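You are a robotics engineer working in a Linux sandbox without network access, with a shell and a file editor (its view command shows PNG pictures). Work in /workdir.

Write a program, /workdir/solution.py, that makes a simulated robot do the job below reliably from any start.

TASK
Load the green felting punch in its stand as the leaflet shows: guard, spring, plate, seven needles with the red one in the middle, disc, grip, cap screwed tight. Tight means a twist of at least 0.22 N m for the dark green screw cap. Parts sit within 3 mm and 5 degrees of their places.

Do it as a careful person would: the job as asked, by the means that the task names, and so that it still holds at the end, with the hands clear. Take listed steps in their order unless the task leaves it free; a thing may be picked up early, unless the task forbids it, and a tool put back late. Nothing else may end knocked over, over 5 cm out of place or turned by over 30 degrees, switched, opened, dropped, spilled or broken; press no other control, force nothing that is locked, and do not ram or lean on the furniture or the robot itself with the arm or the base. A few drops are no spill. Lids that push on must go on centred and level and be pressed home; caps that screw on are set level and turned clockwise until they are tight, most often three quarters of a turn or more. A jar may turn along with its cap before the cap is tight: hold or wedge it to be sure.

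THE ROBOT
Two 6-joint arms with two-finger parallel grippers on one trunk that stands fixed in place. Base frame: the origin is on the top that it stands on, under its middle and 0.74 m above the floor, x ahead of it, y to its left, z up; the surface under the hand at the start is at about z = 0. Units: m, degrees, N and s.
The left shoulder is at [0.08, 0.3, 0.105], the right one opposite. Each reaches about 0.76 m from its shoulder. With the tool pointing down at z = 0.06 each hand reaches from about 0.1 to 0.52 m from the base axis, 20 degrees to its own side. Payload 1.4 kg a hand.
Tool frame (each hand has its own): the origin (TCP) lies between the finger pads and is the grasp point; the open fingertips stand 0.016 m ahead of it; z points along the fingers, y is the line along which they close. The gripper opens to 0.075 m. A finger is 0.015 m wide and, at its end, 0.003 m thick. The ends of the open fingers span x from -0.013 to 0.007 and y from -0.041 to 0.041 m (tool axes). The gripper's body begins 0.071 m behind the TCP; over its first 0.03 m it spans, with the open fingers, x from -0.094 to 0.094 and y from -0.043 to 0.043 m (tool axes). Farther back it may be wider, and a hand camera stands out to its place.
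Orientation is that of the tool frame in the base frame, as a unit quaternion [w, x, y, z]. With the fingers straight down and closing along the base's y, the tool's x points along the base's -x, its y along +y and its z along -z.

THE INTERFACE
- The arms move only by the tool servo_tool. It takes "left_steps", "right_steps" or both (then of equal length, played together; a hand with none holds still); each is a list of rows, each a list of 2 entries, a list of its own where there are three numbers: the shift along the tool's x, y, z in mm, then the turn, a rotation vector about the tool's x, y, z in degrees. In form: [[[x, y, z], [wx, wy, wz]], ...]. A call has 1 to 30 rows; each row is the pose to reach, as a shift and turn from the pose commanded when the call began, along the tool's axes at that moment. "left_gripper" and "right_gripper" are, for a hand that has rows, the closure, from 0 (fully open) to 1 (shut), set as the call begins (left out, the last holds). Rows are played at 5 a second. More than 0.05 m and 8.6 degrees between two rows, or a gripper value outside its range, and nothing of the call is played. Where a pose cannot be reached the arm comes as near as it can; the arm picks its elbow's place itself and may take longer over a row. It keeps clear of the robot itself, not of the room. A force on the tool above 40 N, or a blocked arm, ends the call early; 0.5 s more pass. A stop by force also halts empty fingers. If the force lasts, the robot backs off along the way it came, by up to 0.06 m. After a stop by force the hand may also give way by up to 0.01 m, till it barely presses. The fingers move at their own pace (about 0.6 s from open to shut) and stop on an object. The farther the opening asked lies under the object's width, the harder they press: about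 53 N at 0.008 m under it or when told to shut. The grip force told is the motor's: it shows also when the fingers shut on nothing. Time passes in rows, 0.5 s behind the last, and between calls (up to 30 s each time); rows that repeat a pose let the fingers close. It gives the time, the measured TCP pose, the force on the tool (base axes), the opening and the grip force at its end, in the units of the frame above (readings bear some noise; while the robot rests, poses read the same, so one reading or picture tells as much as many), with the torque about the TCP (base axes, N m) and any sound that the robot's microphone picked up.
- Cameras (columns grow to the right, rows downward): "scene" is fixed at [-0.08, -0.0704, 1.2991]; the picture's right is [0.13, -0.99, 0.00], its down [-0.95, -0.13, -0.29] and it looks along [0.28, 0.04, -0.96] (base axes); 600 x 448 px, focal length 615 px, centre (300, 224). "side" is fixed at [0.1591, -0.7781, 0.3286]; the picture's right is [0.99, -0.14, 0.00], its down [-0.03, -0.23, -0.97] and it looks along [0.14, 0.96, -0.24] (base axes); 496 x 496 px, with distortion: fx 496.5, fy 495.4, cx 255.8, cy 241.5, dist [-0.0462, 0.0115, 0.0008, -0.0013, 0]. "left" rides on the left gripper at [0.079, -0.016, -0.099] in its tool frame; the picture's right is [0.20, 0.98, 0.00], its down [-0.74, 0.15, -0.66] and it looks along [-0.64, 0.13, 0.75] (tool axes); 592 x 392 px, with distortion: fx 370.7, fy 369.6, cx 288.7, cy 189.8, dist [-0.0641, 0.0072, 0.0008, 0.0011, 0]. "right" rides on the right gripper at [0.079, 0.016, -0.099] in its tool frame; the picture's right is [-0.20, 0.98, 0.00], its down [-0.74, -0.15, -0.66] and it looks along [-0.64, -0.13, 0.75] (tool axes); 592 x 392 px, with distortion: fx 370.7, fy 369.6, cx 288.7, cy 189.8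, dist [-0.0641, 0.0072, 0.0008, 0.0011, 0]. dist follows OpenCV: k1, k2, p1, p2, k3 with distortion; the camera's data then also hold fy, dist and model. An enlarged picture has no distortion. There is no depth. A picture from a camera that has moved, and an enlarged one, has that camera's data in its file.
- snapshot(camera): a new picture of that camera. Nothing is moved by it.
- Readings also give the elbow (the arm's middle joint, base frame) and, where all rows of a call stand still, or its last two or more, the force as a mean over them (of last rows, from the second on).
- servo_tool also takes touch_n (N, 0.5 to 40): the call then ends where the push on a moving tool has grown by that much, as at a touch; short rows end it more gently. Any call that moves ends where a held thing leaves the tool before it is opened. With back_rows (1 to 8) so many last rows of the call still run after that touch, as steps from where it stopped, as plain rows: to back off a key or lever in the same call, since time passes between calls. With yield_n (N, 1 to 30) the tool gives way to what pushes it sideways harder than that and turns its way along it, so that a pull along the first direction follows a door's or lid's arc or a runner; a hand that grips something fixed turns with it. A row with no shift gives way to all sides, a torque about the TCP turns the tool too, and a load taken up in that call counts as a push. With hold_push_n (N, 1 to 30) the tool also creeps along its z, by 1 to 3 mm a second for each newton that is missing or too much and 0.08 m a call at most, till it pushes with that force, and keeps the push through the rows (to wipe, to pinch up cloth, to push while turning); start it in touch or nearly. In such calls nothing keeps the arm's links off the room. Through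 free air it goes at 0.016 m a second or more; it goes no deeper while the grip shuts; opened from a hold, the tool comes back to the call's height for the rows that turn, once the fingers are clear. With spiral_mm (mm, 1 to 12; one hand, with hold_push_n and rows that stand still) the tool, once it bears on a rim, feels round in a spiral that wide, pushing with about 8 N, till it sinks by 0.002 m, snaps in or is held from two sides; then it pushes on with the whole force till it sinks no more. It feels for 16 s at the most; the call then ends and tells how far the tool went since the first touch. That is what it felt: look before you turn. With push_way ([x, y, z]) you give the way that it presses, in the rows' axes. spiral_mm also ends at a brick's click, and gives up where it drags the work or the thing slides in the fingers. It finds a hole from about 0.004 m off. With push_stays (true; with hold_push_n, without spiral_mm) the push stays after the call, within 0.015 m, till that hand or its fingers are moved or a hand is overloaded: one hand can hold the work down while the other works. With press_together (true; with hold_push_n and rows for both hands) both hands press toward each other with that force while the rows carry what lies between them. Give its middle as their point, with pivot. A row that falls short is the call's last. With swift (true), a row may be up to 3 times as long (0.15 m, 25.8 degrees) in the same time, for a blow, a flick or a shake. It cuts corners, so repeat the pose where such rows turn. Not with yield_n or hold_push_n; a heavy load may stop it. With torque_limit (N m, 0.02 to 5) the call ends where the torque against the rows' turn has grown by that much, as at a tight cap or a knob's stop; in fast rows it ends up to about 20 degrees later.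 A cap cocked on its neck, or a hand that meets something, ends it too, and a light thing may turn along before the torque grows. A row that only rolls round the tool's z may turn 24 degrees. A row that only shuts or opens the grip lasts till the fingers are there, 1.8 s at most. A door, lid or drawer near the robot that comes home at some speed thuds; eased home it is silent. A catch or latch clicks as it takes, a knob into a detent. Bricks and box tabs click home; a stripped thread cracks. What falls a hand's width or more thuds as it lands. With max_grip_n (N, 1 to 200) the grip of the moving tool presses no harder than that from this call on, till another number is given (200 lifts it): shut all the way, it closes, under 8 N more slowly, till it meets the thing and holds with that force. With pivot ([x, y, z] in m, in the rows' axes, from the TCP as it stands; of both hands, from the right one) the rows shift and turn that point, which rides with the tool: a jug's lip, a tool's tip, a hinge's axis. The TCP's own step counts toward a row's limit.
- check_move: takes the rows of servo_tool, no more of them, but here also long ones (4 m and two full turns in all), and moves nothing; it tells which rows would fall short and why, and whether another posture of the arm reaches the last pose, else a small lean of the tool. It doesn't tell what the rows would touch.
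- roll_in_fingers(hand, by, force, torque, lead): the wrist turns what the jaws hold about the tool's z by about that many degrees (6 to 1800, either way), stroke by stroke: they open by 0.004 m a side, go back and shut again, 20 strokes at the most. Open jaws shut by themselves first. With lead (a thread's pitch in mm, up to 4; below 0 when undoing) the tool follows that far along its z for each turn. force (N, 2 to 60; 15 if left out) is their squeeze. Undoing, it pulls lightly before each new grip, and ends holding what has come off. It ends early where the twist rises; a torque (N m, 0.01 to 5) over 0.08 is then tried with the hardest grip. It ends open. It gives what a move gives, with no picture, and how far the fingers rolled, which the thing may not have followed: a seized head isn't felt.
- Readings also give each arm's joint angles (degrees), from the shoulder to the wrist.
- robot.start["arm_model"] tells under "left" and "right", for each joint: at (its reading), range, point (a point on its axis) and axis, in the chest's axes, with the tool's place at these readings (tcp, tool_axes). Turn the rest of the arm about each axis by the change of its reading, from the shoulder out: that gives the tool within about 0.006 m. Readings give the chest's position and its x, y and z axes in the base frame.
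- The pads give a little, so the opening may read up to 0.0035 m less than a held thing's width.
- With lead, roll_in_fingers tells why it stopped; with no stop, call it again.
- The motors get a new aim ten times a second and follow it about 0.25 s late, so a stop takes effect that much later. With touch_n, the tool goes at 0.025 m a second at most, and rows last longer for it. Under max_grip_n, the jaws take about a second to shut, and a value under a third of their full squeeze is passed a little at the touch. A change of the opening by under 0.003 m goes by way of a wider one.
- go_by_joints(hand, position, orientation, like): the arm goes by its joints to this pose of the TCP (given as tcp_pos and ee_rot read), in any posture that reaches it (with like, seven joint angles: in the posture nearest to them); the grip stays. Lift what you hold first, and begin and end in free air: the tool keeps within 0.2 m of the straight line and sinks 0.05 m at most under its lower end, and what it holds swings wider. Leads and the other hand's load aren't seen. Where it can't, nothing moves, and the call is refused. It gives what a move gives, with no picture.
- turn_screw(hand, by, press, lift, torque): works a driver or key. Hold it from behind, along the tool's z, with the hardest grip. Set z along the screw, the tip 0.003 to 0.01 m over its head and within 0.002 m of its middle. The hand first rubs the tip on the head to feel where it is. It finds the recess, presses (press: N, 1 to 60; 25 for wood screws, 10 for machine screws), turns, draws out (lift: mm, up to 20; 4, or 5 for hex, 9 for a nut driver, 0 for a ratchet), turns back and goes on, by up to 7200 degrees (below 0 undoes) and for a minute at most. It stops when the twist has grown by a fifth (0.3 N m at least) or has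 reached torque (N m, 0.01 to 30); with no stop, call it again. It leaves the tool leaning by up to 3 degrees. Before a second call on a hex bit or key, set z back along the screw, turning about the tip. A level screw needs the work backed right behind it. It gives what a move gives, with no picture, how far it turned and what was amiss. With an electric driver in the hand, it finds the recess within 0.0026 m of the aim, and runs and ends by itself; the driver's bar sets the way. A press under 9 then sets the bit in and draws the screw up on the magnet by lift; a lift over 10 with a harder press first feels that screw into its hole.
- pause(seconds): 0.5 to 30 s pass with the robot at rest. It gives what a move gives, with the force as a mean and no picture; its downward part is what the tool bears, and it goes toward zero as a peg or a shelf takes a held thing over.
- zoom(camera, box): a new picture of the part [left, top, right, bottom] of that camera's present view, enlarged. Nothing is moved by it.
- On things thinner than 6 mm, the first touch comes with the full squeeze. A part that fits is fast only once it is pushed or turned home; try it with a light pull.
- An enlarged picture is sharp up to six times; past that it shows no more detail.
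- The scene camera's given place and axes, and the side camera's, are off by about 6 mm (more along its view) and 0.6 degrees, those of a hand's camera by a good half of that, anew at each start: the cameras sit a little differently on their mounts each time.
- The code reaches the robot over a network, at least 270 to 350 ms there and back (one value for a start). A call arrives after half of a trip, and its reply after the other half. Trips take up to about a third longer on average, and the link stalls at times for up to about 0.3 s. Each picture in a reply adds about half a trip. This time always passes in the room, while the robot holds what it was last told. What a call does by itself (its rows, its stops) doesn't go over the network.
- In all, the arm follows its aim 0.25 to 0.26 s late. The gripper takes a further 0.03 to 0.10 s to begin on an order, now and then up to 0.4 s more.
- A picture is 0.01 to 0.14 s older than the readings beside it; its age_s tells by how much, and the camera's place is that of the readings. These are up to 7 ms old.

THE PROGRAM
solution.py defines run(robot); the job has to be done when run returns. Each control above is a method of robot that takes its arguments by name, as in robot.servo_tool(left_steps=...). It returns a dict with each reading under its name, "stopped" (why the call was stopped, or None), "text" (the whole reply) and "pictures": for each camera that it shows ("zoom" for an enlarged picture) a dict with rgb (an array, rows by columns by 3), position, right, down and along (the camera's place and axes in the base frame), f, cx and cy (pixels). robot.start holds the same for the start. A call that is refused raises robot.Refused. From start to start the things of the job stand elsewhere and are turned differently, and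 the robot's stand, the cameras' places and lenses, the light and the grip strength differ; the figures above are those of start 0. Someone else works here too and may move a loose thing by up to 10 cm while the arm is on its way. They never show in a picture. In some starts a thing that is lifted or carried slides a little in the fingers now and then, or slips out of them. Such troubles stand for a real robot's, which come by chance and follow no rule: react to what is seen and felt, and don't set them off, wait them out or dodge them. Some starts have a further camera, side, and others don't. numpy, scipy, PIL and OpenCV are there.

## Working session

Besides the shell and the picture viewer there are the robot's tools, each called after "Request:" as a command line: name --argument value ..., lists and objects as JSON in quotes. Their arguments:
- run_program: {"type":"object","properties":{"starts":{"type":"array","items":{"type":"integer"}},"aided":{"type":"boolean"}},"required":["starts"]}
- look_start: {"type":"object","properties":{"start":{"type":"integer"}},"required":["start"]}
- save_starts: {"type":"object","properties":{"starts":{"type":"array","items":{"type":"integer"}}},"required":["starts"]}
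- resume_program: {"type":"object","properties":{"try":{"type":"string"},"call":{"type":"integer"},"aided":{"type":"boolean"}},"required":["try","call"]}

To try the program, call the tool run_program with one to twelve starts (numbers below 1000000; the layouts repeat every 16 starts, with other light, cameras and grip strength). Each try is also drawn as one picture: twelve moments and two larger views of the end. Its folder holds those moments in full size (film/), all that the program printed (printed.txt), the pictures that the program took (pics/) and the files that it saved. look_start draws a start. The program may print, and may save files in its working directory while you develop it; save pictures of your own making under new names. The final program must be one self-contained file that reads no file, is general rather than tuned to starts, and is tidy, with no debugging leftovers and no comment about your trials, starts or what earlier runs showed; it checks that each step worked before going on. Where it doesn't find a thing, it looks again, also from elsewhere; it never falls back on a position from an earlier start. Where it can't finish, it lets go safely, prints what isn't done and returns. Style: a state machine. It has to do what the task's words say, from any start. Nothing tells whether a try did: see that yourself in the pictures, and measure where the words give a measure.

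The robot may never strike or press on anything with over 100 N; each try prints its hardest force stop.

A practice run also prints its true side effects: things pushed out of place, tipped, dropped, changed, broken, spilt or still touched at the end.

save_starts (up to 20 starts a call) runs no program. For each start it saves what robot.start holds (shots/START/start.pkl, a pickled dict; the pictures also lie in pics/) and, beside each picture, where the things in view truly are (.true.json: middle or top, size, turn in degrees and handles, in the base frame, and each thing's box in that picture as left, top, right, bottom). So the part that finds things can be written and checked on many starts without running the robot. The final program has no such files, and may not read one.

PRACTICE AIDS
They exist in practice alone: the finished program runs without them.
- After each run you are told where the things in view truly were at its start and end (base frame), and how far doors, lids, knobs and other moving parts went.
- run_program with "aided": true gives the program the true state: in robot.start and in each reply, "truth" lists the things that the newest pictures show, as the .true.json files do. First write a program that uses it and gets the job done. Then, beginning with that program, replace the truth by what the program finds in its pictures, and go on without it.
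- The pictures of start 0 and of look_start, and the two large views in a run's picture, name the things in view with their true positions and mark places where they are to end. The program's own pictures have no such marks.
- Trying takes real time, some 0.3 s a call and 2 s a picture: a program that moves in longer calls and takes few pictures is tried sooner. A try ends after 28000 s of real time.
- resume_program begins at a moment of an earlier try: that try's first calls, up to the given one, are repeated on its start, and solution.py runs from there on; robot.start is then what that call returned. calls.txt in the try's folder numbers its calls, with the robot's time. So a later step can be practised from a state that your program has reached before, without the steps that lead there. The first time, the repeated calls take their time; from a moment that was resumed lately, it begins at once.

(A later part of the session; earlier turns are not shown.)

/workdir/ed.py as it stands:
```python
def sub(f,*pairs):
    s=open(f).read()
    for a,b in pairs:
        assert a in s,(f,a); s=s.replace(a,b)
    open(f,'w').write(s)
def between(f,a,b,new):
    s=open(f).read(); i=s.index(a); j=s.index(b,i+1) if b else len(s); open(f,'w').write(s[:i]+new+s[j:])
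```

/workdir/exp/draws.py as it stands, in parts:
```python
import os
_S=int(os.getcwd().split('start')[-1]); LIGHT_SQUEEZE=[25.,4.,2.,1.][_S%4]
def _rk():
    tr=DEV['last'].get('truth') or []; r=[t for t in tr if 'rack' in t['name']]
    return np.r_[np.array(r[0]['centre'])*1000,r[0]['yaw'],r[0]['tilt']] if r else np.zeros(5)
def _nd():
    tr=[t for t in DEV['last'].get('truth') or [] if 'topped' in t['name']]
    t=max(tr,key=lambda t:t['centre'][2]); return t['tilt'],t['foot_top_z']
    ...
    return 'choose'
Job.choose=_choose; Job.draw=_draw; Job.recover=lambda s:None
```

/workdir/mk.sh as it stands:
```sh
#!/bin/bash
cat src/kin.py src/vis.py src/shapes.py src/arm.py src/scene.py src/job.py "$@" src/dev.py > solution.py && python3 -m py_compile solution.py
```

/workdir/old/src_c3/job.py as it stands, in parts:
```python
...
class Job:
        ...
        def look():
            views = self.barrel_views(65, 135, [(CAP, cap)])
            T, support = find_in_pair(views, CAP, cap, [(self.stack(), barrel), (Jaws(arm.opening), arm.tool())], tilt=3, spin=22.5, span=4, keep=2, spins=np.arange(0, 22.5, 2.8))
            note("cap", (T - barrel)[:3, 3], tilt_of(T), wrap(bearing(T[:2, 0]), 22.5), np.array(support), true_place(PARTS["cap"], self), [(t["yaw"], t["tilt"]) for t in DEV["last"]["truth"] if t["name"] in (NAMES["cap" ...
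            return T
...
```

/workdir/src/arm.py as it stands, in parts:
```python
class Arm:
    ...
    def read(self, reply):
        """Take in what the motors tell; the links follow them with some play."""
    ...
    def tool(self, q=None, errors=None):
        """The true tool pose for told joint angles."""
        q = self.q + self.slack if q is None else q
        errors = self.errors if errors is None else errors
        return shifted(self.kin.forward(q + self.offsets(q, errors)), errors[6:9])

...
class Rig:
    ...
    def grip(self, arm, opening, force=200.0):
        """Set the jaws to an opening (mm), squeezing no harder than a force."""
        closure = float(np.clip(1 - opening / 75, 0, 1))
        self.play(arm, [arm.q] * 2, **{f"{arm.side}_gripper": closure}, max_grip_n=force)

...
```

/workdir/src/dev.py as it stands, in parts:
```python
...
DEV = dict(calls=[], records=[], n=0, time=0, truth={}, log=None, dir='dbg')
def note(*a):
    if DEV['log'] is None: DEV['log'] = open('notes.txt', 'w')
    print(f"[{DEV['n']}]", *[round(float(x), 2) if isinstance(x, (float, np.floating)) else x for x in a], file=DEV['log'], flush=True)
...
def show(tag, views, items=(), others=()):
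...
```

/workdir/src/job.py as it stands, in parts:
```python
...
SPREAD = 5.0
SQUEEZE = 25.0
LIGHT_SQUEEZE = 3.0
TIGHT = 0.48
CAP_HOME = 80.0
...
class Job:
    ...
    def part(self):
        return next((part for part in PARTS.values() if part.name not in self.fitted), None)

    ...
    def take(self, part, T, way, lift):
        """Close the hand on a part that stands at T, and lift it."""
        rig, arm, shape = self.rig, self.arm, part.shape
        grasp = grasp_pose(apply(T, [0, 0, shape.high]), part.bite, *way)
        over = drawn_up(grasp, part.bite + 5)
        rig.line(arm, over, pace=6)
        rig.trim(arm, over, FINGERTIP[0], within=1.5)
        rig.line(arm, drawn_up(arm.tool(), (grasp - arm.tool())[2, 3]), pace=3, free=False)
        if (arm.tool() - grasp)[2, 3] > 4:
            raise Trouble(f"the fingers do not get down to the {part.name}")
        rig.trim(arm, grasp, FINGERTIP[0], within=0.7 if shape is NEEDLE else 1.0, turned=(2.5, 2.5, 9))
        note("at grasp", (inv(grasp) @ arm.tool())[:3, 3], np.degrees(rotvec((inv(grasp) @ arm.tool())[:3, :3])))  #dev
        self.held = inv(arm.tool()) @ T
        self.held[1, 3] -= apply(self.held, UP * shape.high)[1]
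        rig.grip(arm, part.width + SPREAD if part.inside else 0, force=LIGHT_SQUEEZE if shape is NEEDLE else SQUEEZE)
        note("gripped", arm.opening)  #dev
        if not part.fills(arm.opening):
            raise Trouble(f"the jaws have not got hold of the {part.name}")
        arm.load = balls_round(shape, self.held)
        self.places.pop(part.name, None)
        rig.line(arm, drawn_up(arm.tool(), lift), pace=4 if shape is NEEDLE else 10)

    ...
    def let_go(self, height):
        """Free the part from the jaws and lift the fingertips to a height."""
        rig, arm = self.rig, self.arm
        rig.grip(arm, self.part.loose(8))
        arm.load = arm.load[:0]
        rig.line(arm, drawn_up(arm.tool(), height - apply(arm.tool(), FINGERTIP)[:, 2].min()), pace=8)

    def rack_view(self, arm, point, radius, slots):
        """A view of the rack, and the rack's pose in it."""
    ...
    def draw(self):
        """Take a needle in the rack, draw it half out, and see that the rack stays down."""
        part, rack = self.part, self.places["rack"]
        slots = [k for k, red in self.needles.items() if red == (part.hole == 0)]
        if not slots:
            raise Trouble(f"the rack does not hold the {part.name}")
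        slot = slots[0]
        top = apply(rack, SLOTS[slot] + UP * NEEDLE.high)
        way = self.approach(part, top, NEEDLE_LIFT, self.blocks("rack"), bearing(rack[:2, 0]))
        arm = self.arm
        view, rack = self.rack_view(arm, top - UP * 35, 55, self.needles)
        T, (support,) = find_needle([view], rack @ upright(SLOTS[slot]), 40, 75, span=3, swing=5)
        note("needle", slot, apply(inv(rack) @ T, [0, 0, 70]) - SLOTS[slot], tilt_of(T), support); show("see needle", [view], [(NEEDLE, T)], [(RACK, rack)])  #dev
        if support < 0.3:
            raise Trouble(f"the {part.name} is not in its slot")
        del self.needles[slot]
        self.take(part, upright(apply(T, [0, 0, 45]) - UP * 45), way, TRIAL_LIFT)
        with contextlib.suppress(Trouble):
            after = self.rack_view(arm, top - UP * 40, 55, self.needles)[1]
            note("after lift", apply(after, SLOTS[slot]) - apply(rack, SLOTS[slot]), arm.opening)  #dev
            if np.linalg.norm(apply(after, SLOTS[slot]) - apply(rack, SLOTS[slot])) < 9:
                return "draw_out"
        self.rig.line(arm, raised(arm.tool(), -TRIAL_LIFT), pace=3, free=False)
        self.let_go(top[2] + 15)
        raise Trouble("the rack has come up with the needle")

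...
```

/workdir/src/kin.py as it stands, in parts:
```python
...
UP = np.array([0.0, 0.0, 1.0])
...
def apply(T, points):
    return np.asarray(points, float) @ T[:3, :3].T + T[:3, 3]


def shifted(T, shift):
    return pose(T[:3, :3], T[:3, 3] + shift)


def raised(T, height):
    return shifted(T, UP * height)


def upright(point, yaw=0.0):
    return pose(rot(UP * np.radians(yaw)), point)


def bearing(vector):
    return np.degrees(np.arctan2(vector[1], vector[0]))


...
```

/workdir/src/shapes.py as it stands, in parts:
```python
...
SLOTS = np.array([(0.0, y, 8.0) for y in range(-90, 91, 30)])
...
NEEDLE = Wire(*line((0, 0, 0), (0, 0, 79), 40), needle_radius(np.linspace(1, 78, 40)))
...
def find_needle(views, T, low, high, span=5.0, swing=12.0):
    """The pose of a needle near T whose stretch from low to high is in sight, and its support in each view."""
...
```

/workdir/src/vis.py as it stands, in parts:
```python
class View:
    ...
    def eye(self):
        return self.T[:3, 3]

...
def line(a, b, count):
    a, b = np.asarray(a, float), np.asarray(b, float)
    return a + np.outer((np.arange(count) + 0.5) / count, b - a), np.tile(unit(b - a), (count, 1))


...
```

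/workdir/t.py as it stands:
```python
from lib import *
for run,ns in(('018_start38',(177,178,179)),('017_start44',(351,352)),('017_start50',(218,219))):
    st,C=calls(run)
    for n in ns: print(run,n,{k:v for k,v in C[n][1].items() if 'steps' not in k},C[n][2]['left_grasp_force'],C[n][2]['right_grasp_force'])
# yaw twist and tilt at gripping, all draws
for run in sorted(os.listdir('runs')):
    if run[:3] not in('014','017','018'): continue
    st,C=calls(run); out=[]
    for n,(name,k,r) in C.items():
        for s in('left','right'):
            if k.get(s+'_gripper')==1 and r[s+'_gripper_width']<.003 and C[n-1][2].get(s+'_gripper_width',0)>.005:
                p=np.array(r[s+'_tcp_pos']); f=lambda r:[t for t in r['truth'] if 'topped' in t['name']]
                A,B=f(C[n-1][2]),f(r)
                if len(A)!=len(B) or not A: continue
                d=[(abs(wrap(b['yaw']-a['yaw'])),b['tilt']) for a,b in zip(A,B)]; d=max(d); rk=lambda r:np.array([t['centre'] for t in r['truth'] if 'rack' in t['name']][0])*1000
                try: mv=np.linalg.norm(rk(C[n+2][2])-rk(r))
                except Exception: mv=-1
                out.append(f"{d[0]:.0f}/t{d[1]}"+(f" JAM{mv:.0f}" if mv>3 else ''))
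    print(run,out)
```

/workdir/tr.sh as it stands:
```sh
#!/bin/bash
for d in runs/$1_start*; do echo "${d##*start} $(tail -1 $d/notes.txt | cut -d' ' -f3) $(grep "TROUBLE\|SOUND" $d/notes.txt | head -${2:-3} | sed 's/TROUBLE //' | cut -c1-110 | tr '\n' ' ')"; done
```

```bash
cd /workdir && sed -i '2,4d' t.py && python3 t.py | tr -d "'"
```

```text
014_start32 []
014_start33 []
014_start34 [30/t0, 29/t2, 32/t2, 31/t1, 30/t1, 32/t1, 32/t1 JAM74]
014_start35 [0/t1, 0/t1, 27/t0, 33/t1, 42/t1, 28/t1, 32/t1, 19/t1, 21/t1]
014_start36 []
014_start37 [32/t2, 34/t0, 33/t1, 38/t1, 34/t2, 37/t1, 24/t1]
014_start38 [0/t1, 27/t2, 37/t1, 38/t1, 23/t1, 19/t1, 4/t1, 2/t2]
014_start39 [0/t1, 12/t1, 22/t2, 21/t1, 13/t1, 3/t1, 0/t2, 7/t1]
014_start40 [10/t1, 22/t1, 19/t1, 13/t1, 1/t1]
014_start41 [28/t1, 30/t1, 28/t2, 29/t0, 31/t1, 22/t2, 12/t1]
014_start42 [0/t1, 36/t2, 35/t2, 39/t1, 38/t0, 34/t1, 35/t1, 36/t2]
014_start43 [30/t2, 29/t1, 34/t2, 33/t1, 36/t1, 34/t1, 31/t1]
017_start44 [31/t1, 32/t1, 30/t1, 31/t1, 18/t1 JAM18]
017_start45 [30/t1, 33/t1, 32/t2, 31/t2, 29/t0, 32/t1, 23/t2]
017_start46 []
017_start47 [36/t0, 23/t0, 34/t2]
017_start48 [37/t2, 37/t1, 24/t1, 18/t1, 15/t2]
017_start49 [31/t2, 0/t2]
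017_start50 [41/t0, 32/t4 JAM27]
017_start52 []
017_start56 []
017_start57 [28/t1, 29/t1, 28/t1, 32/t1, 22/t2, 22/t1, 7/t1]
017_start58 []
017_start59 [34/t2, 27/t1, 35/t2, 31/t1, 33/t2, 31/t2, 34/t1]
018_start35 [29/t0, 28/t1, 30/t2, 30/t1, 28/t1, 21/t0, 19/t2]
018_start38 [37/t1, 37/t2, 27/t1, 28/t1, 19/t2, 8/t1 JAM11]
018_start39 [22/t0, 19/t0, 10/t0, 8/t1, 0/t90, 0/t90, 11/t1]
018_start44 [28/t2, 30/t1, 31/t0, 28/t1, 21/t1, 22/t2, 7/t1]
018_start45 [32/t0, 29/t1, 32/t1, 30/t0, 28/t2, 32/t1, 20/t1]
018_start46 [40/t1, 33/t2, 30/t0, 23/t2, 24/t1, 14/t1, 15/t1]
018_start47 [25/t1]
018_start48 [40/t1, 37/t2, 38/t1, 30/t1, 29/t2, 15/t1, 14/t2]
018_start49 [32/t0, 33/t1, 30/t1, 22/t1, 20/t1, 9/t1, 13/t2]
018_start50 [33/t1, 33/t2]
018_start56 [19/t0, 21/t1, 7/t1, 8/t1, 0/t90, 1/t1, 9/t2]
018_start57 [31/t2, 29/t1, 27/t1, 29/t1, 20/t1, 19/t1, 12/t1]
```

```bash
cd /workdir && python3 - <<'E'
from ed import *
sub('src/job.py',("rig.grip(arm, part.width + SPREAD if part.inside else 0, force=LIGHT_SQUEEZE if shape is NEEDLE else SQUEEZE)","rig.grip(arm, part.width + SPREAD if part.inside else NEEDLE_PINCH * (shape is NEEDLE), force=SQUEEZE)"),
("LIGHT_SQUEEZE = 3.0\n","NEEDLE_PINCH = 1.0\n"))
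s=open('exp/draws.py').read()
s=s.replace("LIGHT_SQUEEZE=[25.,4.,2.,1.][_S%4]","NEEDLE_PINCH=[0,0.6,0,1.2][_S%4]")
i=s.index("    view, rack = self.rack_view"); j=s.index("Job.choose=")
s=s[:i]+'''    off=[1.5,-1.5,1,-1,2,-2,1.5][slot]; r00=None
    for k in range(4):
        view, rack = self.rack_view(arm, top - UP * 35, 55, self.needles)
        T, (support,) = find_needle([view], rack @ upright(SLOTS[slot]), 40, 75, span=3, swing=5); r0=_rk()
        self.take(part, upright(apply(T, [0, 0, 45]) - UP * 45+arm.tool()[:3,1]*off*(k==0)), way, 0.01); r1=_rk(); w=arm.opening,DEV['last'][arm.side+'_grasp_force']
        T0=arm.tool(); rig.line(arm,shifted(T0,UP*12),pace=4); dev=(arm.tool()-T0)[:3,3]; F=arm.force; v=rig.look(arm,top-UP*30,40); r2=_rk(); n2=_nd(); jam=r2[2]-r0[2]>1.5
        note('DRAW',NEEDLE_PINCH,slot,k,off,'JAM' if jam else 'free',r1-r0,r2-r0,'dev',dev.round(1),n2[0],w,F[2]); show('lifted',[v])
        if jam: rig.line(arm,T0,pace=4,free=False); self.let_go(107); rig.grip(arm,14)
        self.places['rack']=upright(self.places['rack'][:3,3]+(_rk()-r0)[:3]*[1,1,0],bearing(self.places['rack'][:2,0])+(_rk()-r0)[3])
        if not jam:
            rig.line(arm,raised(arm.tool(),32),pace=6); rig.line(arm,shifted(arm.tool(),rack[:3,0]*-40),pace=8); self.let_go(125); break
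    del self.needles[slot]; self.fitted[part.name]=np.eye(4)
    return 'choose'
'''+s[j:]
open('exp/draws2.py','w').write(s)
E
./mk.sh exp/draws2.py
```

```text
(no output)
```

Request:
run_program --starts '[44,45,46,35,48,49,38,39]' --aided true

```text
start 44: the program ran to its end; ended at 286 s after 193 calls; force stops 0; side effects: none; picture: runs/019_start44/film.png
truly, at the start (base frame, m): clear guard tube middle [0.133, 0.03, 0.018], turned -136.0 degrees; guard spring middle [0.218, 0.035, 0.012], turned -109.0 degrees; white needle plate middle [0.222, 0.232, 0.013], turned 106.0 degrees; red topped needle middle [0.329, 0.117, 0.047], turned -1.0 degrees; yellow topped needle middle [0.331, 0.237, 0.047], turned -1.0 degrees; yellow topped needle middle [0.331, 0.207, 0.047], turned -1.0 degrees; yellow topped needle middle [0.33, 0.177, 0.047], turned -1.0 degrees; yellow topped needle middle [0.329, 0.147, 0.047], turned -1.0 degrees; black pressure disc middle [0.262, -0.237, 0.007], turned 169.0 degrees; orange grip ring middle [0.135, -0.069, 0.01], turned -108.0 degrees; dark green screw cap middle [0.179, -0.156, 0.022], turned -77.0 degrees; beech needle rack middle [0.327, 0.147, 0.023], turned -91.0 degrees; folded teal t-shirt middle [0.293, -0.424, 0.03], turned -89.0 degrees; folded teal t-shirt middle [0.299, -0.419, 0.01], turned -91.0 degrees; mended teal t-shirt middle [0.549, -0.417, 0.033], its own corners (two of the hem, then the upper outer ends) [[0.451, -0.443, 0.002], [0.542, -0.455, 0.002], [0.622, -0.484, 0.003], [0.508, -0.348, 0.003]], the middle of its top edge [0.651, -0.383, 0.009], 22% lying open; green punch barrel middle [0.265, -0.08, 0.07], turned -90.0 degrees
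truly, at the end (base frame, m): clear guard tube middle [0.133, 0.03, 0.018], turned -136.0 degrees; guard spring middle [0.218, 0.035, 0.012], turned -109.0 degrees; white needle plate middle [0.222, 0.232, 0.013], turned 106.0 degrees; red topped needle middle [0.276, 0.099, 0.005], turned 71.0 degrees; yellow topped needle middle [0.264, 0.104, 0.001], turned 28.0 degrees; yellow topped needle middle [0.276, 0.222, 0.007], turned 80.0 degrees; yellow topped needle middle [0.267, 0.191, 0.001], turned -134.0 degrees; yellow topped needle middle [0.264, 0.164, 0.001], turned -112.0 degrees; yellow topped needle middle [0.26, 0.148, 0.001], turned -113.0 degrees; black pressure disc middle [0.262, -0.237, 0.007], turned 169.0 degrees; orange grip ring middle [0.135, -0.069, 0.01], turned -108.0 degrees; dark green screw cap middle [0.179, -0.156, 0.022], turned -77.0 degrees; beech needle rack middle [0.329, 0.147, 0.023], turned -91.0 degrees; folded teal t-shirt middle [0.293, -0.424, 0.03], turned -89.0 degrees; folded teal t-shirt middle [0.299, -0.419, 0.01], turned -91.0 degrees; green punch barrel middle [0.265, -0.08, 0.07], turned -90.0 degrees
Not done: disc, grip, cap, tightening the cap

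start 45: the program ran to its end; ended at 275 s after 194 calls; force stops 0; side effects: none; picture: runs/019_start45/film.png
truly, at the start (base frame, m): clear guard tube middle [0.236, 0.228, 0.018], turned 90.0 degrees; guard spring middle [0.213, 0.16, 0.012], turned -118.0 degrees; white needle plate middle [0.004, 0.114, 0.013], turned -178.0 degrees; red topped needle middle [0.334, 0.071, 0.047], turned 1.0 degrees; yellow topped needle middle [0.334, 0.041, 0.047], turned 1.0 degrees; black pressure disc middle [0.079, -0.075, 0.007], turned 102.0 degrees; orange grip ring middle [0.207, -0.154, 0.01], turned -76.0 degrees; dark green screw cap middle [0.316, -0.192, 0.022], turned -158.0 degrees; mended teal t-shirt middle [0.499, -0.367, 0.033], its own corners (two of the hem, then the upper outer ends) [[0.401, -0.393, 0.002], [0.492, -0.405, 0.002], [0.572, -0.434, 0.003], [0.458, -0.298, 0.003]], the middle of its top edge [0.601, -0.333, 0.009], 22% lying open; punch leaflet middle [0.501, 0.105, 0.133], turned -88.0 degrees; beech needle rack middle [0.331, 0.101, 0.023], turned -89.0 degrees; folded teal t-shirt middle [0.243, -0.374, 0.03], turned -89.0 degrees; folded teal t-shirt middle [0.249, -0.369, 0.01], turned -91.0 degrees; green punch barrel middle [0.215, -0.03, 0.07], turned -90.0 degrees
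truly, at the end (base frame, m): clear guard tube middle [0.236, 0.228, 0.018], turned 90.0 degrees; guard spring middle [0.213, 0.16, 0.012], turned -118.0 degrees; white needle plate middle [0.004, 0.114, 0.013], turned -178.0 degrees; red topped needle middle [0.278, 0.041, 0.002], turned 38.0 degrees; yellow topped needle middle [0.25, 0.064, 0.003], turned -118.0 degrees; yellow topped needle middle [0.28, 0.185, 0.005], turned 77.0 degrees; black pressure disc middle [0.079, -0.075, 0.007], turned 102.0 degrees; orange grip ring middle [0.207, -0.154, 0.01], turned -76.0 degrees; dark green screw cap middle [0.316, -0.192, 0.022], turned -158.0 degrees; beech needle rack middle [0.334, 0.101, 0.023], turned -89.0 degrees; punch leaflet middle [0.501, 0.105, 0.133], turned -88.0 degrees; folded teal t-shirt middle [0.243, -0.374, 0.03], turned -89.0 degrees; green punch barrel middle [0.215, -0.03, 0.07], turned -90.0 degrees; folded teal t-shirt middle [0.249, -0.369, 0.01], turned -91.0 degrees; mended teal t-shirt middle [0.499, -0.367, 0.033], its own corners (two of the hem, then the upper outer ends) [[0.401, -0.393, 0.002], [0.492, -0.405, 0.002], [0.572, -0.434, 0.003], [0.458, -0.298, 0.003]], the middle of its top edge [0.601, -0.333, 0.009], 22% lying open
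Not done: disc, grip, cap, tightening the cap

start 46: the program ran to its end; ended at 288 s after 200 calls; force stops 0; side effects: none; picture: runs/019_start46/film.png
truly, at the start (base frame, m): clear guard tube middle [0.125, -0.159, 0.018], turned -71.0 degrees; guard spring middle [0.165, 0.071, 0.012], turned -88.0 degrees; white needle plate middle [0.106, 0.087, 0.013], turned -65.0 degrees; yellow topped needle middle [0.343, 0.209, 0.047], turned -7.0 degrees; yellow topped needle middle [0.339, 0.179, 0.047], turned -7.0 degrees; black pressure disc middle [0.347, -0.195, 0.007], turned -6.0 degrees; orange grip ring middle [0.208, -0.185, 0.01], turned 58.0 degrees; dark green screw cap middle [0.144, -0.056, 0.022], turned 112.0 degrees; folded teal t-shirt middle [0.293, -0.424, 0.03], turned -89.0 degrees; folded teal t-shirt middle [0.299, -0.419, 0.01], turned -91.0 degrees; mended teal t-shirt middle [0.549, -0.417, 0.033], its own corners (two of the hem, then the upper outer ends) [[0.451, -0.443, 0.002], [0.542, -0.455, 0.002], [0.622, -0.484, 0.003], [0.508, -0.348, 0.003]], the middle of its top edge [0.651, -0.383, 0.009], 22% lying open; beech needle rack middle [0.329, 0.12, 0.023], turned -97.0 degrees; punch leaflet middle [0.49, 0.072, 0.133], turned -91.0 degrees; green punch barrel middle [0.265, -0.08, 0.07], turned -90.0 degrees
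truly, at the end (base frame, m): clear guard tube middle [0.125, -0.159, 0.018], turned -71.0 degrees; guard spring middle [0.165, 0.071, 0.012], turned -88.0 degrees; white needle plate middle [0.106, 0.087, 0.013], turned -65.0 degrees; yellow topped needle middle [0.345, 0.209, 0.047], turned -8.0 degrees; yellow topped needle middle [0.271, 0.147, 0.006], turned 11.0 degrees; black pressure disc middle [0.347, -0.195, 0.007], turned -6.0 degrees; orange grip ring middle [0.208, -0.185, 0.01], turned 58.0 degrees; dark green screw cap middle [0.144, -0.056, 0.022], turned 112.0 degrees; beech needle rack middle [0.331, 0.12, 0.023], turned -98.0 degrees; punch leaflet middle [0.49, 0.072, 0.133], turned -91.0 degrees; folded teal t-shirt middle [0.293, -0.424, 0.03], turned -89.0 degrees; folded teal t-shirt middle [0.299, -0.419, 0.01], turned -91.0 degrees; green punch barrel middle [0.265, -0.08, 0.07], turned -90.0 degrees; mended teal t-shirt middle [0.549, -0.417, 0.033], its own corners (two of the hem, then the upper outer ends) [[0.451, -0.443, 0.002], [0.542, -0.455, 0.002], [0.622, -0.484, 0.003], [0.508, -0.348, 0.003]], the middle of its top edge [0.651, -0.383, 0.009], 22% lying open
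Not done: needle 6, disc, grip, cap, tightening the cap

start 35: the program ran to its end; ended at 328 s after 220 calls; force stops 0; side effects: none; picture: runs/019_start35/film.png
truly, at the start (base frame, m): clear guard tube middle [0.194, 0.193, 0.018], turned -83.0 degrees; guard spring middle [0.188, 0.114, 0.012], turned -128.0 degrees; white needle plate middle [0.253, 0.206, 0.013], turned -9.0 degrees; yellow topped needle middle [0.338, 0.22, 0.047], turned -2.0 degrees; yellow topped needle middle [0.337, 0.19, 0.047], turned -2.0 degrees; yellow topped needle middle [0.335, 0.13, 0.047], turned -2.0 degrees; black pressure disc middle [0.259, -0.19, 0.007], turned 130.0 degrees; orange grip ring middle [0.119, -0.12, 0.01], turned -69.0 degrees; dark green screw cap middle [0.197, 0.014, 0.022], turned 94.0 degrees; beech needle rack middle [0.333, 0.13, 0.023], turned -92.0 degrees; punch leaflet middle [0.512, 0.112, 0.133], turned -86.0 degrees; folded teal t-shirt middle [0.293, -0.424, 0.03], turned -89.0 degrees; folded teal t-shirt middle [0.299, -0.419, 0.01], turned -91.0 degrees; mended teal t-shirt middle [0.549, -0.417, 0.033], its own corners (two of the hem, then the upper outer ends) [[0.451, -0.443, 0.002], [0.542, -0.455, 0.002], [0.622, -0.484, 0.003], [0.508, -0.348, 0.003]], the middle of its top edge [0.651, -0.383, 0.009], 22% lying open; green punch barrel middle [0.265, -0.08, 0.07], turned -90.0 degrees
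truly, at the end (base frame, m): clear guard tube middle [0.194, 0.193, 0.018], turned -83.0 degrees; guard spring middle [0.188, 0.114, 0.012], turned -128.0 degrees; white needle plate middle [0.253, 0.206, 0.013], turned -9.0 degrees; red topped needle middle [0.266, 0.157, 0.002], turned 38.0 degrees; yellow topped needle middle [0.24, 0.105, 0.002], turned -113.0 degrees; yellow topped needle middle [0.377, 0.217, 0.047], turned -19.0 degrees; yellow topped needle middle [0.276, 0.22, 0.003], turned -119.0 degrees; yellow topped needle middle [0.282, 0.216, 0.001], turned 41.0 degrees; yellow topped needle middle [0.258, 0.151, 0.002], turned -108.0 degrees; black pressure disc middle [0.259, -0.19, 0.007], turned 130.0 degrees; orange grip ring middle [0.119, -0.12, 0.01], turned -69.0 degrees; dark green screw cap middle [0.197, 0.014, 0.022], turned 94.0 degrees; beech needle rack middle [0.346, 0.133, 0.023], turned -109.0 degrees; punch leaflet middle [0.512, 0.112, 0.133], turned -86.0 degrees; folded teal t-shirt middle [0.293, -0.424, 0.03], turned -89.0 degrees; folded teal t-shirt middle [0.299, -0.419, 0.01], turned -91.0 degrees
Not done: needle 6, disc, grip, cap, tightening the cap

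start 48: the program ran to its end; ended at 286 s after 198 calls; force stops 0; side effects: none; picture: runs/019_start48/film.png
truly, at the start (base frame, m): clear guard tube middle [0.395, 0.05, 0.018], turned -106.0 degrees; guard spring middle [0.127, 0.062, 0.012], turned -66.0 degrees; white needle plate middle [0.171, 0.214, 0.013], turned -75.0 degrees; yellow topped needle middle [0.313, 0.026, 0.047], turned -4.0 degrees; black pressure disc middle [0.386, -0.07, 0.007], turned 136.0 degrees; orange grip ring middle [0.265, -0.167, 0.01], turned -101.0 degrees; dark green screw cap middle [0.318, -0.26, 0.022], turned -25.0 degrees; folded teal t-shirt middle [0.293, -0.424, 0.03], turned -89.0 degrees; folded teal t-shirt middle [0.299, -0.419, 0.01], turned -91.0 degrees; beech needle rack middle [0.318, 0.116, 0.023], turned -94.0 degrees; mended teal t-shirt middle [0.549, -0.417, 0.033], its own corners (two of the hem, then the upper outer ends) [[0.451, -0.443, 0.002], [0.542, -0.455, 0.002], [0.622, -0.484, 0.003], [0.508, -0.348, 0.003]], the middle of its top edge [0.651, -0.383, 0.009], 22% lying open; green punch barrel middle [0.265, -0.08, 0.07], turned -90.0 degrees; punch leaflet middle [0.575, -0.021, 0.133], turned -78.0 degrees
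truly, at the end (base frame, m): clear guard tube middle [0.395, 0.05, 0.018], turned -106.0 degrees; guard spring middle [0.127, 0.062, 0.012], turned -66.0 degrees; white needle plate middle [0.171, 0.214, 0.013], turned -75.0 degrees; red topped needle middle [0.265, 0.057, 0.001], turned 170.0 degrees; yellow topped needle middle [0.222, 0.045, 0.001], turned -54.0 degrees; yellow topped needle middle [0.234, 0.008, 0.001], turned -58.0 degrees; yellow topped needle middle [0.252, 0.247, 0.001], turned 46.0 degrees; yellow topped needle middle [0.233, 0.167, 0.001], turned -73.0 degrees; yellow topped needle middle [0.27, 0.139, 0.005], turned 84.0 degrees; yellow topped needle middle [0.253, 0.097, 0.001], turned 73.0 degrees; black pressure disc middle [0.386, -0.07, 0.007], turned 136.0 degrees; orange grip ring middle [0.265, -0.167, 0.01], turned -101.0 degrees; dark green screw cap middle [0.318, -0.26, 0.022], turned -25.0 degrees; beech needle rack middle [0.322, 0.117, 0.023], turned -94.0 degrees; folded teal t-shirt middle [0.293, -0.424, 0.03], turned -89.0 degrees; folded teal t-shirt middle [0.299, -0.419, 0.01], turned -91.0 degrees
Not done: disc, grip, cap, tightening the cap

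start 49: the program ran to its end; ended at 280 s after 193 calls; force stops 0; side effects: none; picture: runs/019_start49/film.png
truly, at the start (base frame, m): clear guard tube middle [0.138, -0.154, 0.018], turned -65.0 degrees; guard spring middle [0.267, 0.175, 0.012], turned -53.0 degrees; white needle plate middle [0.204, 0.316, 0.013], turned -54.0 degrees; red topped needle middle [0.393, 0.207, 0.047], turned 11.0 degrees; yellow topped needle middle [0.399, 0.178, 0.047], turned 11.0 degrees; yellow topped needle middle [0.371, 0.325, 0.047], turned 11.0 degrees; yellow topped needle middle [0.376, 0.296, 0.047], turned 11.0 degrees; yellow topped needle middle [0.382, 0.266, 0.047], turned 11.0 degrees; yellow topped needle middle [0.388, 0.237, 0.047], turned 11.0 degrees; black pressure disc middle [0.286, -0.114, 0.007], turned -72.0 degrees; orange grip ring middle [0.37, -0.115, 0.01], turned -105.0 degrees; dark green screw cap middle [0.133, 0.028, 0.022], turned 114.0 degrees; beech needle rack middle [0.385, 0.236, 0.023], turned -79.0 degrees; folded teal t-shirt middle [0.293, -0.324, 0.03], turned -89.0 degrees; folded teal t-shirt middle [0.299, -0.319, 0.01], turned -91.0 degrees; mended teal t-shirt middle [0.549, -0.317, 0.033], its own corners (two of the hem, then the upper outer ends) [[0.451, -0.343, 0.002], [0.542, -0.355, 0.002], [0.622, -0.384, 0.003], [0.508, -0.248, 0.003]], the middle of its top edge [0.651, -0.283, 0.009], 22% lying open
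truly, at the end (base frame, m): clear guard tube middle [0.138, -0.154, 0.018], turned -65.0 degrees; guard spring middle [0.267, 0.175, 0.012], turned -53.0 degrees; white needle plate middle [0.204, 0.316, 0.013], turned -54.0 degrees; red topped needle middle [0.329, 0.248, 0.001], turned 23.0 degrees; yellow topped needle middle [0.3, 0.192, 0.003], turned 68.0 degrees; yellow topped needle middle [0.32, 0.368, 0.001], turned 3.0 degrees; yellow topped needle middle [0.335, 0.3, 0.001], turned 177.0 degrees; yellow topped needle middle [0.328, 0.294, 0.001], turned 175.0 degrees; yellow topped needle middle [0.308, 0.256, 0.002], turned 82.0 degrees; black pressure disc middle [0.286, -0.114, 0.007], turned -72.0 degrees; orange grip ring middle [0.37, -0.115, 0.01], turned -105.0 degrees; dark green screw cap middle [0.133, 0.028, 0.022], turned 114.0 degrees; beech needle rack middle [0.388, 0.24, 0.023], turned -80.0 degrees; folded teal t-shirt middle [0.293, -0.324, 0.03], turned -89.0 degrees; folded teal t-shirt middle [0.299, -0.319, 0.01], turned -91.0 degrees; green punch barrel middle [0.265, 0.02, 0.07], turned -90.0 degrees
Not done: disc, grip, cap, tightening the cap

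start 38: the program ran to its end; ended at 279 s after 194 calls; force stops 0; side effects: none; picture: runs/019_start38/film.png
truly, at the start (base frame, m): clear guard tube middle [0.163, 0.053, 0.018], turned -57.0 degrees; guard spring middle [0.177, 0.124, 0.012], turned -66.0 degrees; white needle plate middle [0.006, 0.161, 0.013], turned -163.0 degrees; yellow topped needle middle [0.265, 0.282, 0.047], turned -4.0 degrees; yellow topped needle middle [0.263, 0.252, 0.047], turned -4.0 degrees; black pressure disc middle [0.081, -0.066, 0.007], turned -106.0 degrees; orange grip ring middle [0.372, -0.202, 0.01], turned -127.0 degrees; dark green screw cap middle [0.283, -0.058, 0.022], turned 111.0 degrees; mended teal t-shirt middle [0.499, -0.367, 0.033], its own corners (two of the hem, then the upper outer ends) [[0.401, -0.393, 0.002], [0.492, -0.405, 0.002], [0.572, -0.434, 0.003], [0.458, -0.298, 0.003]], the middle of its top edge [0.601, -0.333, 0.009], 22% lying open; beech needle rack middle [0.257, 0.192, 0.023], turned -94.0 degrees; folded teal t-shirt middle [0.243, -0.374, 0.03], turned -89.0 degrees; folded teal t-shirt middle [0.249, -0.369, 0.01], turned -91.0 degrees; punch leaflet middle [0.433, 0.08, 0.133], turned -90.0 degrees; green punch barrel middle [0.215, -0.03, 0.07], turned -90.0 degrees
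truly, at the end (base frame, m): clear guard tube middle [0.163, 0.053, 0.018], turned -57.0 degrees; guard spring middle [0.177, 0.124, 0.012], turned -66.0 degrees; white needle plate middle [0.006, 0.161, 0.013], turned -163.0 degrees; red topped needle middle [0.189, 0.144, 0.001], turned 74.0 degrees; yellow topped needle middle [0.196, 0.145, 0.005], turned -99.0 degrees; yellow topped needle middle [0.191, 0.082, 0.001], turned 85.0 degrees; yellow topped needle middle [0.264, 0.335, 0.006], turned 151.0 degrees; yellow topped needle middle [0.207, 0.258, 0.001], turned 137.0 degrees; yellow topped needle middle [0.161, 0.251, 0.001], turned 120.0 degrees; yellow topped needle middle [0.201, 0.182, 0.005], turned -107.0 degrees; black pressure disc middle [0.081, -0.066, 0.007], turned -106.0 degrees; orange grip ring middle [0.372, -0.202, 0.01], turned -127.0 degrees; dark green screw cap middle [0.283, -0.058, 0.022], turned 111.0 degrees; beech needle rack middle [0.259, 0.193, 0.023], turned -94.0 degrees; folded teal t-shirt middle [0.243, -0.374, 0.03], turned -89.0 degrees; folded teal t-shirt middle [0.249, -0.369, 0.01], turned -91.0 degrees
Not done: disc, grip, cap, tightening the cap

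start 39: the program ran to its end; ended at 287 s after 196 calls; force stops 0; side effects: none; picture: runs/019_start39/film.png
truly, at the start (base frame, m): clear guard tube middle [0.356, -0.137, 0.018], turned 21.0 degrees; guard spring middle [0.216, 0.058, 0.012], turned -75.0 degrees; white needle plate middle [0.256, 0.243, 0.013], turned 115.0 degrees; red topped needle middle [0.36, 0.105, 0.047], turned -20.0 degrees; yellow topped needle middle [0.35, 0.076, 0.047], turned -20.0 degrees; yellow topped needle middle [0.339, 0.048, 0.047], turned -20.0 degrees; yellow topped needle middle [0.402, 0.217, 0.047], turned -20.0 degrees; yellow topped needle middle [0.391, 0.189, 0.047], turned -20.0 degrees; yellow topped needle middle [0.381, 0.161, 0.047], turned -20.0 degrees; yellow topped needle middle [0.37, 0.133, 0.047], turned -20.0 degrees; black pressure disc middle [0.394, -0.043, 0.007], turned -41.0 degrees; orange grip ring middle [0.123, -0.084, 0.01], turned 54.0 degrees; dark green screw cap middle [0.244, -0.236, 0.022], turned 101.0 degrees; beech needle rack middle [0.368, 0.133, 0.023], turned -110.0 degrees; folded teal t-shirt middle [0.293, -0.424, 0.03], turned -89.0 degrees; folded teal t-shirt middle [0.299, -0.419, 0.01], turned -91.0 degrees
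truly, at the end (base frame, m): clear guard tube middle [0.356, -0.137, 0.018], turned 21.0 degrees; guard spring middle [0.216, 0.058, 0.012], turned -75.0 degrees; white needle plate middle [0.256, 0.243, 0.013], turned 115.0 degrees; red topped needle middle [0.292, 0.117, 0.001], turned -140.0 degrees; yellow topped needle middle [0.283, 0.048, 0.001], turned 153.0 degrees; yellow topped needle middle [0.264, 0.039, 0.001], turned -150.0 degrees; yellow topped needle middle [0.368, 0.258, 0.001], turned -80.0 degrees; yellow topped needle middle [0.332, 0.172, 0.009], turned -170.0 degrees; yellow topped needle middle [0.323, 0.178, 0.007], turned -145.0 degrees; yellow topped needle middle [0.306, 0.13, 0.001], turned -149.0 degrees; black pressure disc middle [0.394, -0.043, 0.007], turned -41.0 degrees; orange grip ring middle [0.123, -0.084, 0.01], turned 54.0 degrees; dark green screw cap middle [0.244, -0.236, 0.022], turned 101.0 degrees; beech needle rack middle [0.372, 0.134, 0.023], turned -110.0 degrees; folded teal t-shirt middle [0.293, -0.424, 0.03], turned -89.0 degrees; folded teal t-shirt middle [0.299, -0.419, 0.01], turned -91.0 degrees
Not done: disc, grip, cap, tightening the cap
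```

```bash
cd /workdir; ./tr.sh 019; for s in 44 48 46 38 45 49 35 39; do grep DRAW runs/019_start$s/notes.txt | sed -E "s/^.*DRAW/$s/; s/ +/ /g; s/\[ /[/g; s/ \]/]/g; s/\. / /g; s/\.\]/]/g; s/\[0 0 0 0 0\]/0/g" | cut -c1-130; done
```

```text
35 409.7 [194] SOUND heard: thud [220] draw the jaws have not got hold of the needle 6 
38 338.1 
39 341.57 
44 345.47 
45 312.62 [110] SOUND heard: thud 
46 333.84 [96] SOUND heard: thud [200] draw the jaws have not got hold of the needle 6 
48 337.6 [128] SOUND heard: thud [197] SOUND heard: thud 
49 334.11 [108] SOUND heard: thud 
44 0 0 0 1.5 free [0 1 0 0 0] [0 1 0 0 0] dev [0.4 -0.4 12.3] 0 (1.0, 46.9) -3.8
44 0 1 0 -1.5 free [0 -1 0 0 0] [0 -1 0 0 0] dev [0.5 -0.4 11.2] 0 (1.0, 51.7) -3.5
44 0 2 0 1 free 0 0 dev [-0 -0.6 12.3] 1 (0.8, 53.2) -3.3
44 0 3 0 -1 free 0 0 dev [-0.3 0.2 13.7] 0 (1.0, 48.9) -5.2
44 0 4 0 2 free 0 0 dev [0.4 -0.2 12.3] 1 (1.0, 49.9) -4.3
44 0 5 0 -2 free 0 0 dev [0.5 0.1 12] 1 (0.8, 50.2) -3.5
44 0 6 0 1.5 free 0 0 dev [0.1 -0.4 12] 1 (1.0, 43.8) -3.9
48 0 0 0 1.5 free 0 0 dev [0.5 -0.6 10.9] 0 (1.2, 27.5) -3.9
48 0 1 0 -1.5 free 0 0 dev [0 0.2 11.6] 1 (0.9, 42.8) -3.8
48 0 2 0 1 free 0 0 dev [0.5 -0.4 10.3] 1 (0.9, 53.6) -4.0
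48 0 3 0 -1 free 0 0 dev [0.1 -0.1 12.5] 1 (0.9, 52.1) -4.0
48 0 4 0 2 free [0 1 0 0 0] [0 1 0 0 0] dev [0.4 -0.3 10.8] 1 (1.2, 27.1) -3.9
48 0 5 0 -2 free 0 0 dev [1 -0.5 12.9] 1 (0.9, 42.1) -3.9
48 0 6 0 1.5 free 0 [1 0 0 0 0] dev [-0.1 -0.2 11.4] 1 (0.9, 53.1) -3.5
46 0 0 0 1.5 free 0 0 dev [-0.2 -0.3 12.7] 1 (1.0, 49.4) -3.7
46 0 1 0 -1.5 free 0 0 dev [0.1 0 12.2] 0 (1.0, 50.2) -4.0
46 0 2 0 1 free 0 0 dev [-0.3 0 11] 1 (1.0, 50.0) -3.4
46 0 3 0 -1 free 0 0 dev [0.3 -0.2 12] 1 (0.7, 50.1) -4.0
46 0 4 0 2 free [0 1 0 0 0] [0 1 0 0 0] dev [0.3 -0.6 11] 1 (1.0, 50.1) -4.0
46 0 5 0 -2 free [0 -1 0 0 0] [-1 -1 0 0 0] dev [0.7 0.1 12.3] 1 (1.0, 47.8) -4.1
38 0 0 0 1.5 free 0 0 dev [0.2 -0.2 11.7] 1 (0.9, 56.8) -4.3
38 0 1 0 -1.5 free 0 0 dev [0.4 -0.3 11.5] 0 (0.9, 60.3) -3.0
38 0 2 0 1 free [0 1 0 0 0] [0 1 0 0 0] dev [0.5 -0.4 12.4] 1 (0.9, 59.8) -3.2
38 0 3 0 -1 free 0 0 dev [0.2 -0.1 13.5] 1 (0.9, 60.2) -3.2
38 0 4 0 2 free [0 1 0 0 0] [0 1 0 0 0] dev [-0.2 0.1 12.2] 1 (0.9, 59.9) -3.5
38 0 5 0 -2 free [0 -1 0 0 0] [0 -1 0 0 0] dev [0.2 -0 12.1] 2 (0.9, 60.3) -3.8
38 0 6 0 1.5 free [0 1 0 0 0] [0 1 0 0 0] dev [-0 -0 12] 1 (0.9, 59.8) -3.7
45 0.6 0 0 1.5 free [1 0 0 0 0] [1 0 0 0 0] dev [0.5 -0.5 12] 0 (1.1, 40.5) -3.5
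45 0.6 1 0 -1.5 free 0 0 dev [-0.1 0.2 12.2] 1 (0.8, 52.3) -3.2
45 0.6 2 0 1 free 0 0 dev [0.3 -0.3 12.7] 2 (0.8, 59.4) -3.3
45 0.6 3 0 -1 free [-1 0 0 0 0] [-1 0 0 0 0] dev [0 0 12.4] 1 (0.8, 60.3) -4.3
45 0.6 4 0 2 free [0 1 0 -1 0] [0 1 0 -1 0] dev [0.1 -0 12.3] 0 (0.8, 58.0) -3.9
45 0.6 5 0 -2 free 0 0 dev [0.1 -0.1 12.3] 0 (0.8, 59.9) -3.7
45 0.6 6 0 1.5 free 0 0 dev [0.7 -0.3 12.9] 2 (0.8, 51.7) -4.0
49 0.6 0 0 1.5 free [1 1 0 0 0] [1 1 0 0 0] dev [0.2 -0.1 12.4] 1 (1.1, 24.0) -3.5
49 0.6 1 0 -1.5 free 0 0 dev [0.5 -0.2 11.7] 2 (0.8, 45.0) -4.5
49 0.6 2 0 1 free [0 1 0 0 0] [0 1 0 0 0] dev [0.2 -0.1 11.3] 1 (0.8, 54.8) -3.3
49 0.6 3 0 -1 free 0 0 dev [0 -0 12] 2 (0.8, 53.0) -4.2
49 0.6 4 0 2 free [0 1 0 0 0] [0 1 0 0 0] dev [0.5 -0.5 12.3] 1 (0.8, 57.6) -4.0
49 0.6 5 0 -2 free 0 0 dev [0 0.3 11.1] 1 (0.8, 58.0) -3.1
49 0.6 6 0 1.5 free [0 2 0 0 0] [0 2 0 0 0] dev [0.2 -0 11.6] 2 (0.8, 51.3) -3.0
35 1.2 0 0 1.5 JAM 0 [2 0 3 -4 2] dev [-2.5 2.1 5.9] 2 (0.9, 54.0) -5.3
35 1.2 0 1 1.5 JAM 0 [2 -1 5 -4 2] dev [-2.1 1.5 7.4] 2 (0.9, 54.1) -5.1
35 1.2 0 2 1.5 JAM 0 [-1 -2 5 -4 3] dev [-2.1 1.6 8.5] 2 (0.9, 54.0) -5.8
35 1.2 0 3 1.5 JAM 0 [-3 -1 5 -2 2] dev [-2.7 1.5 7.9] 2 (0.9, 54.0) -5.9
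35 1.2 1 0 -1.5 free 0 0 dev [0.7 -0.7 13] 1 (0.9, 53.9) -4.6
35 1.2 2 0 1 free 0 0 dev [0.3 -0.5 11.2] 1 (1.2, 28.2) -4.0
35 1.2 3 0 -1 free 0 0 dev [0.4 -0 12.4] 1 (0.9, 43.9) -4.1
35 1.2 4 0 2 free [0 2 0 0 0] [0 2 0 0 0] dev [-0 0 12.5] 1 (0.9, 54.3) -3.6
35 1.2 5 0 -2 free 0 0 dev [0 -0 10.3] 2 (0.9, 54.5) -4.0
39 1.2 0 0 1.5 free 0 0 dev [0.2 -0.4 11] 0 (1.0, 58.1) -3.8
39 1.2 1 0 -1.5 free 0 0 dev [0.5 -0.6 11.3] 1 (1.0, 57.9) -3.3
39 1.2 2 0 1 free 0 0 dev [0.4 -0.2 11.1] 1 (1.0, 58.1) -3.2
39 1.2 3 0 -1 free 0 0 dev [-0.1 0 11.6] 1 (0.7, 57.7) -3.1
39 1.2 4 0 2 free [0 2 0 0 0] [1 2 0 0 0] dev [0.3 -0.2 12.2] 1 (1.4, 30.7) -3.7
39 1.2 5 0 -2 free [-1 -2 0 0 0] [-1 -2 0 0 0] dev [0.5 -0.1 13.8] 0 (1.0, 48.6) -3.5
39 1.2 6 0 1.5 free [0 2 0 0 0] [1 2 0 0 0] dev [-0.1 -0.2 11.8] 1 (1.0, 42.0) -3.7
```

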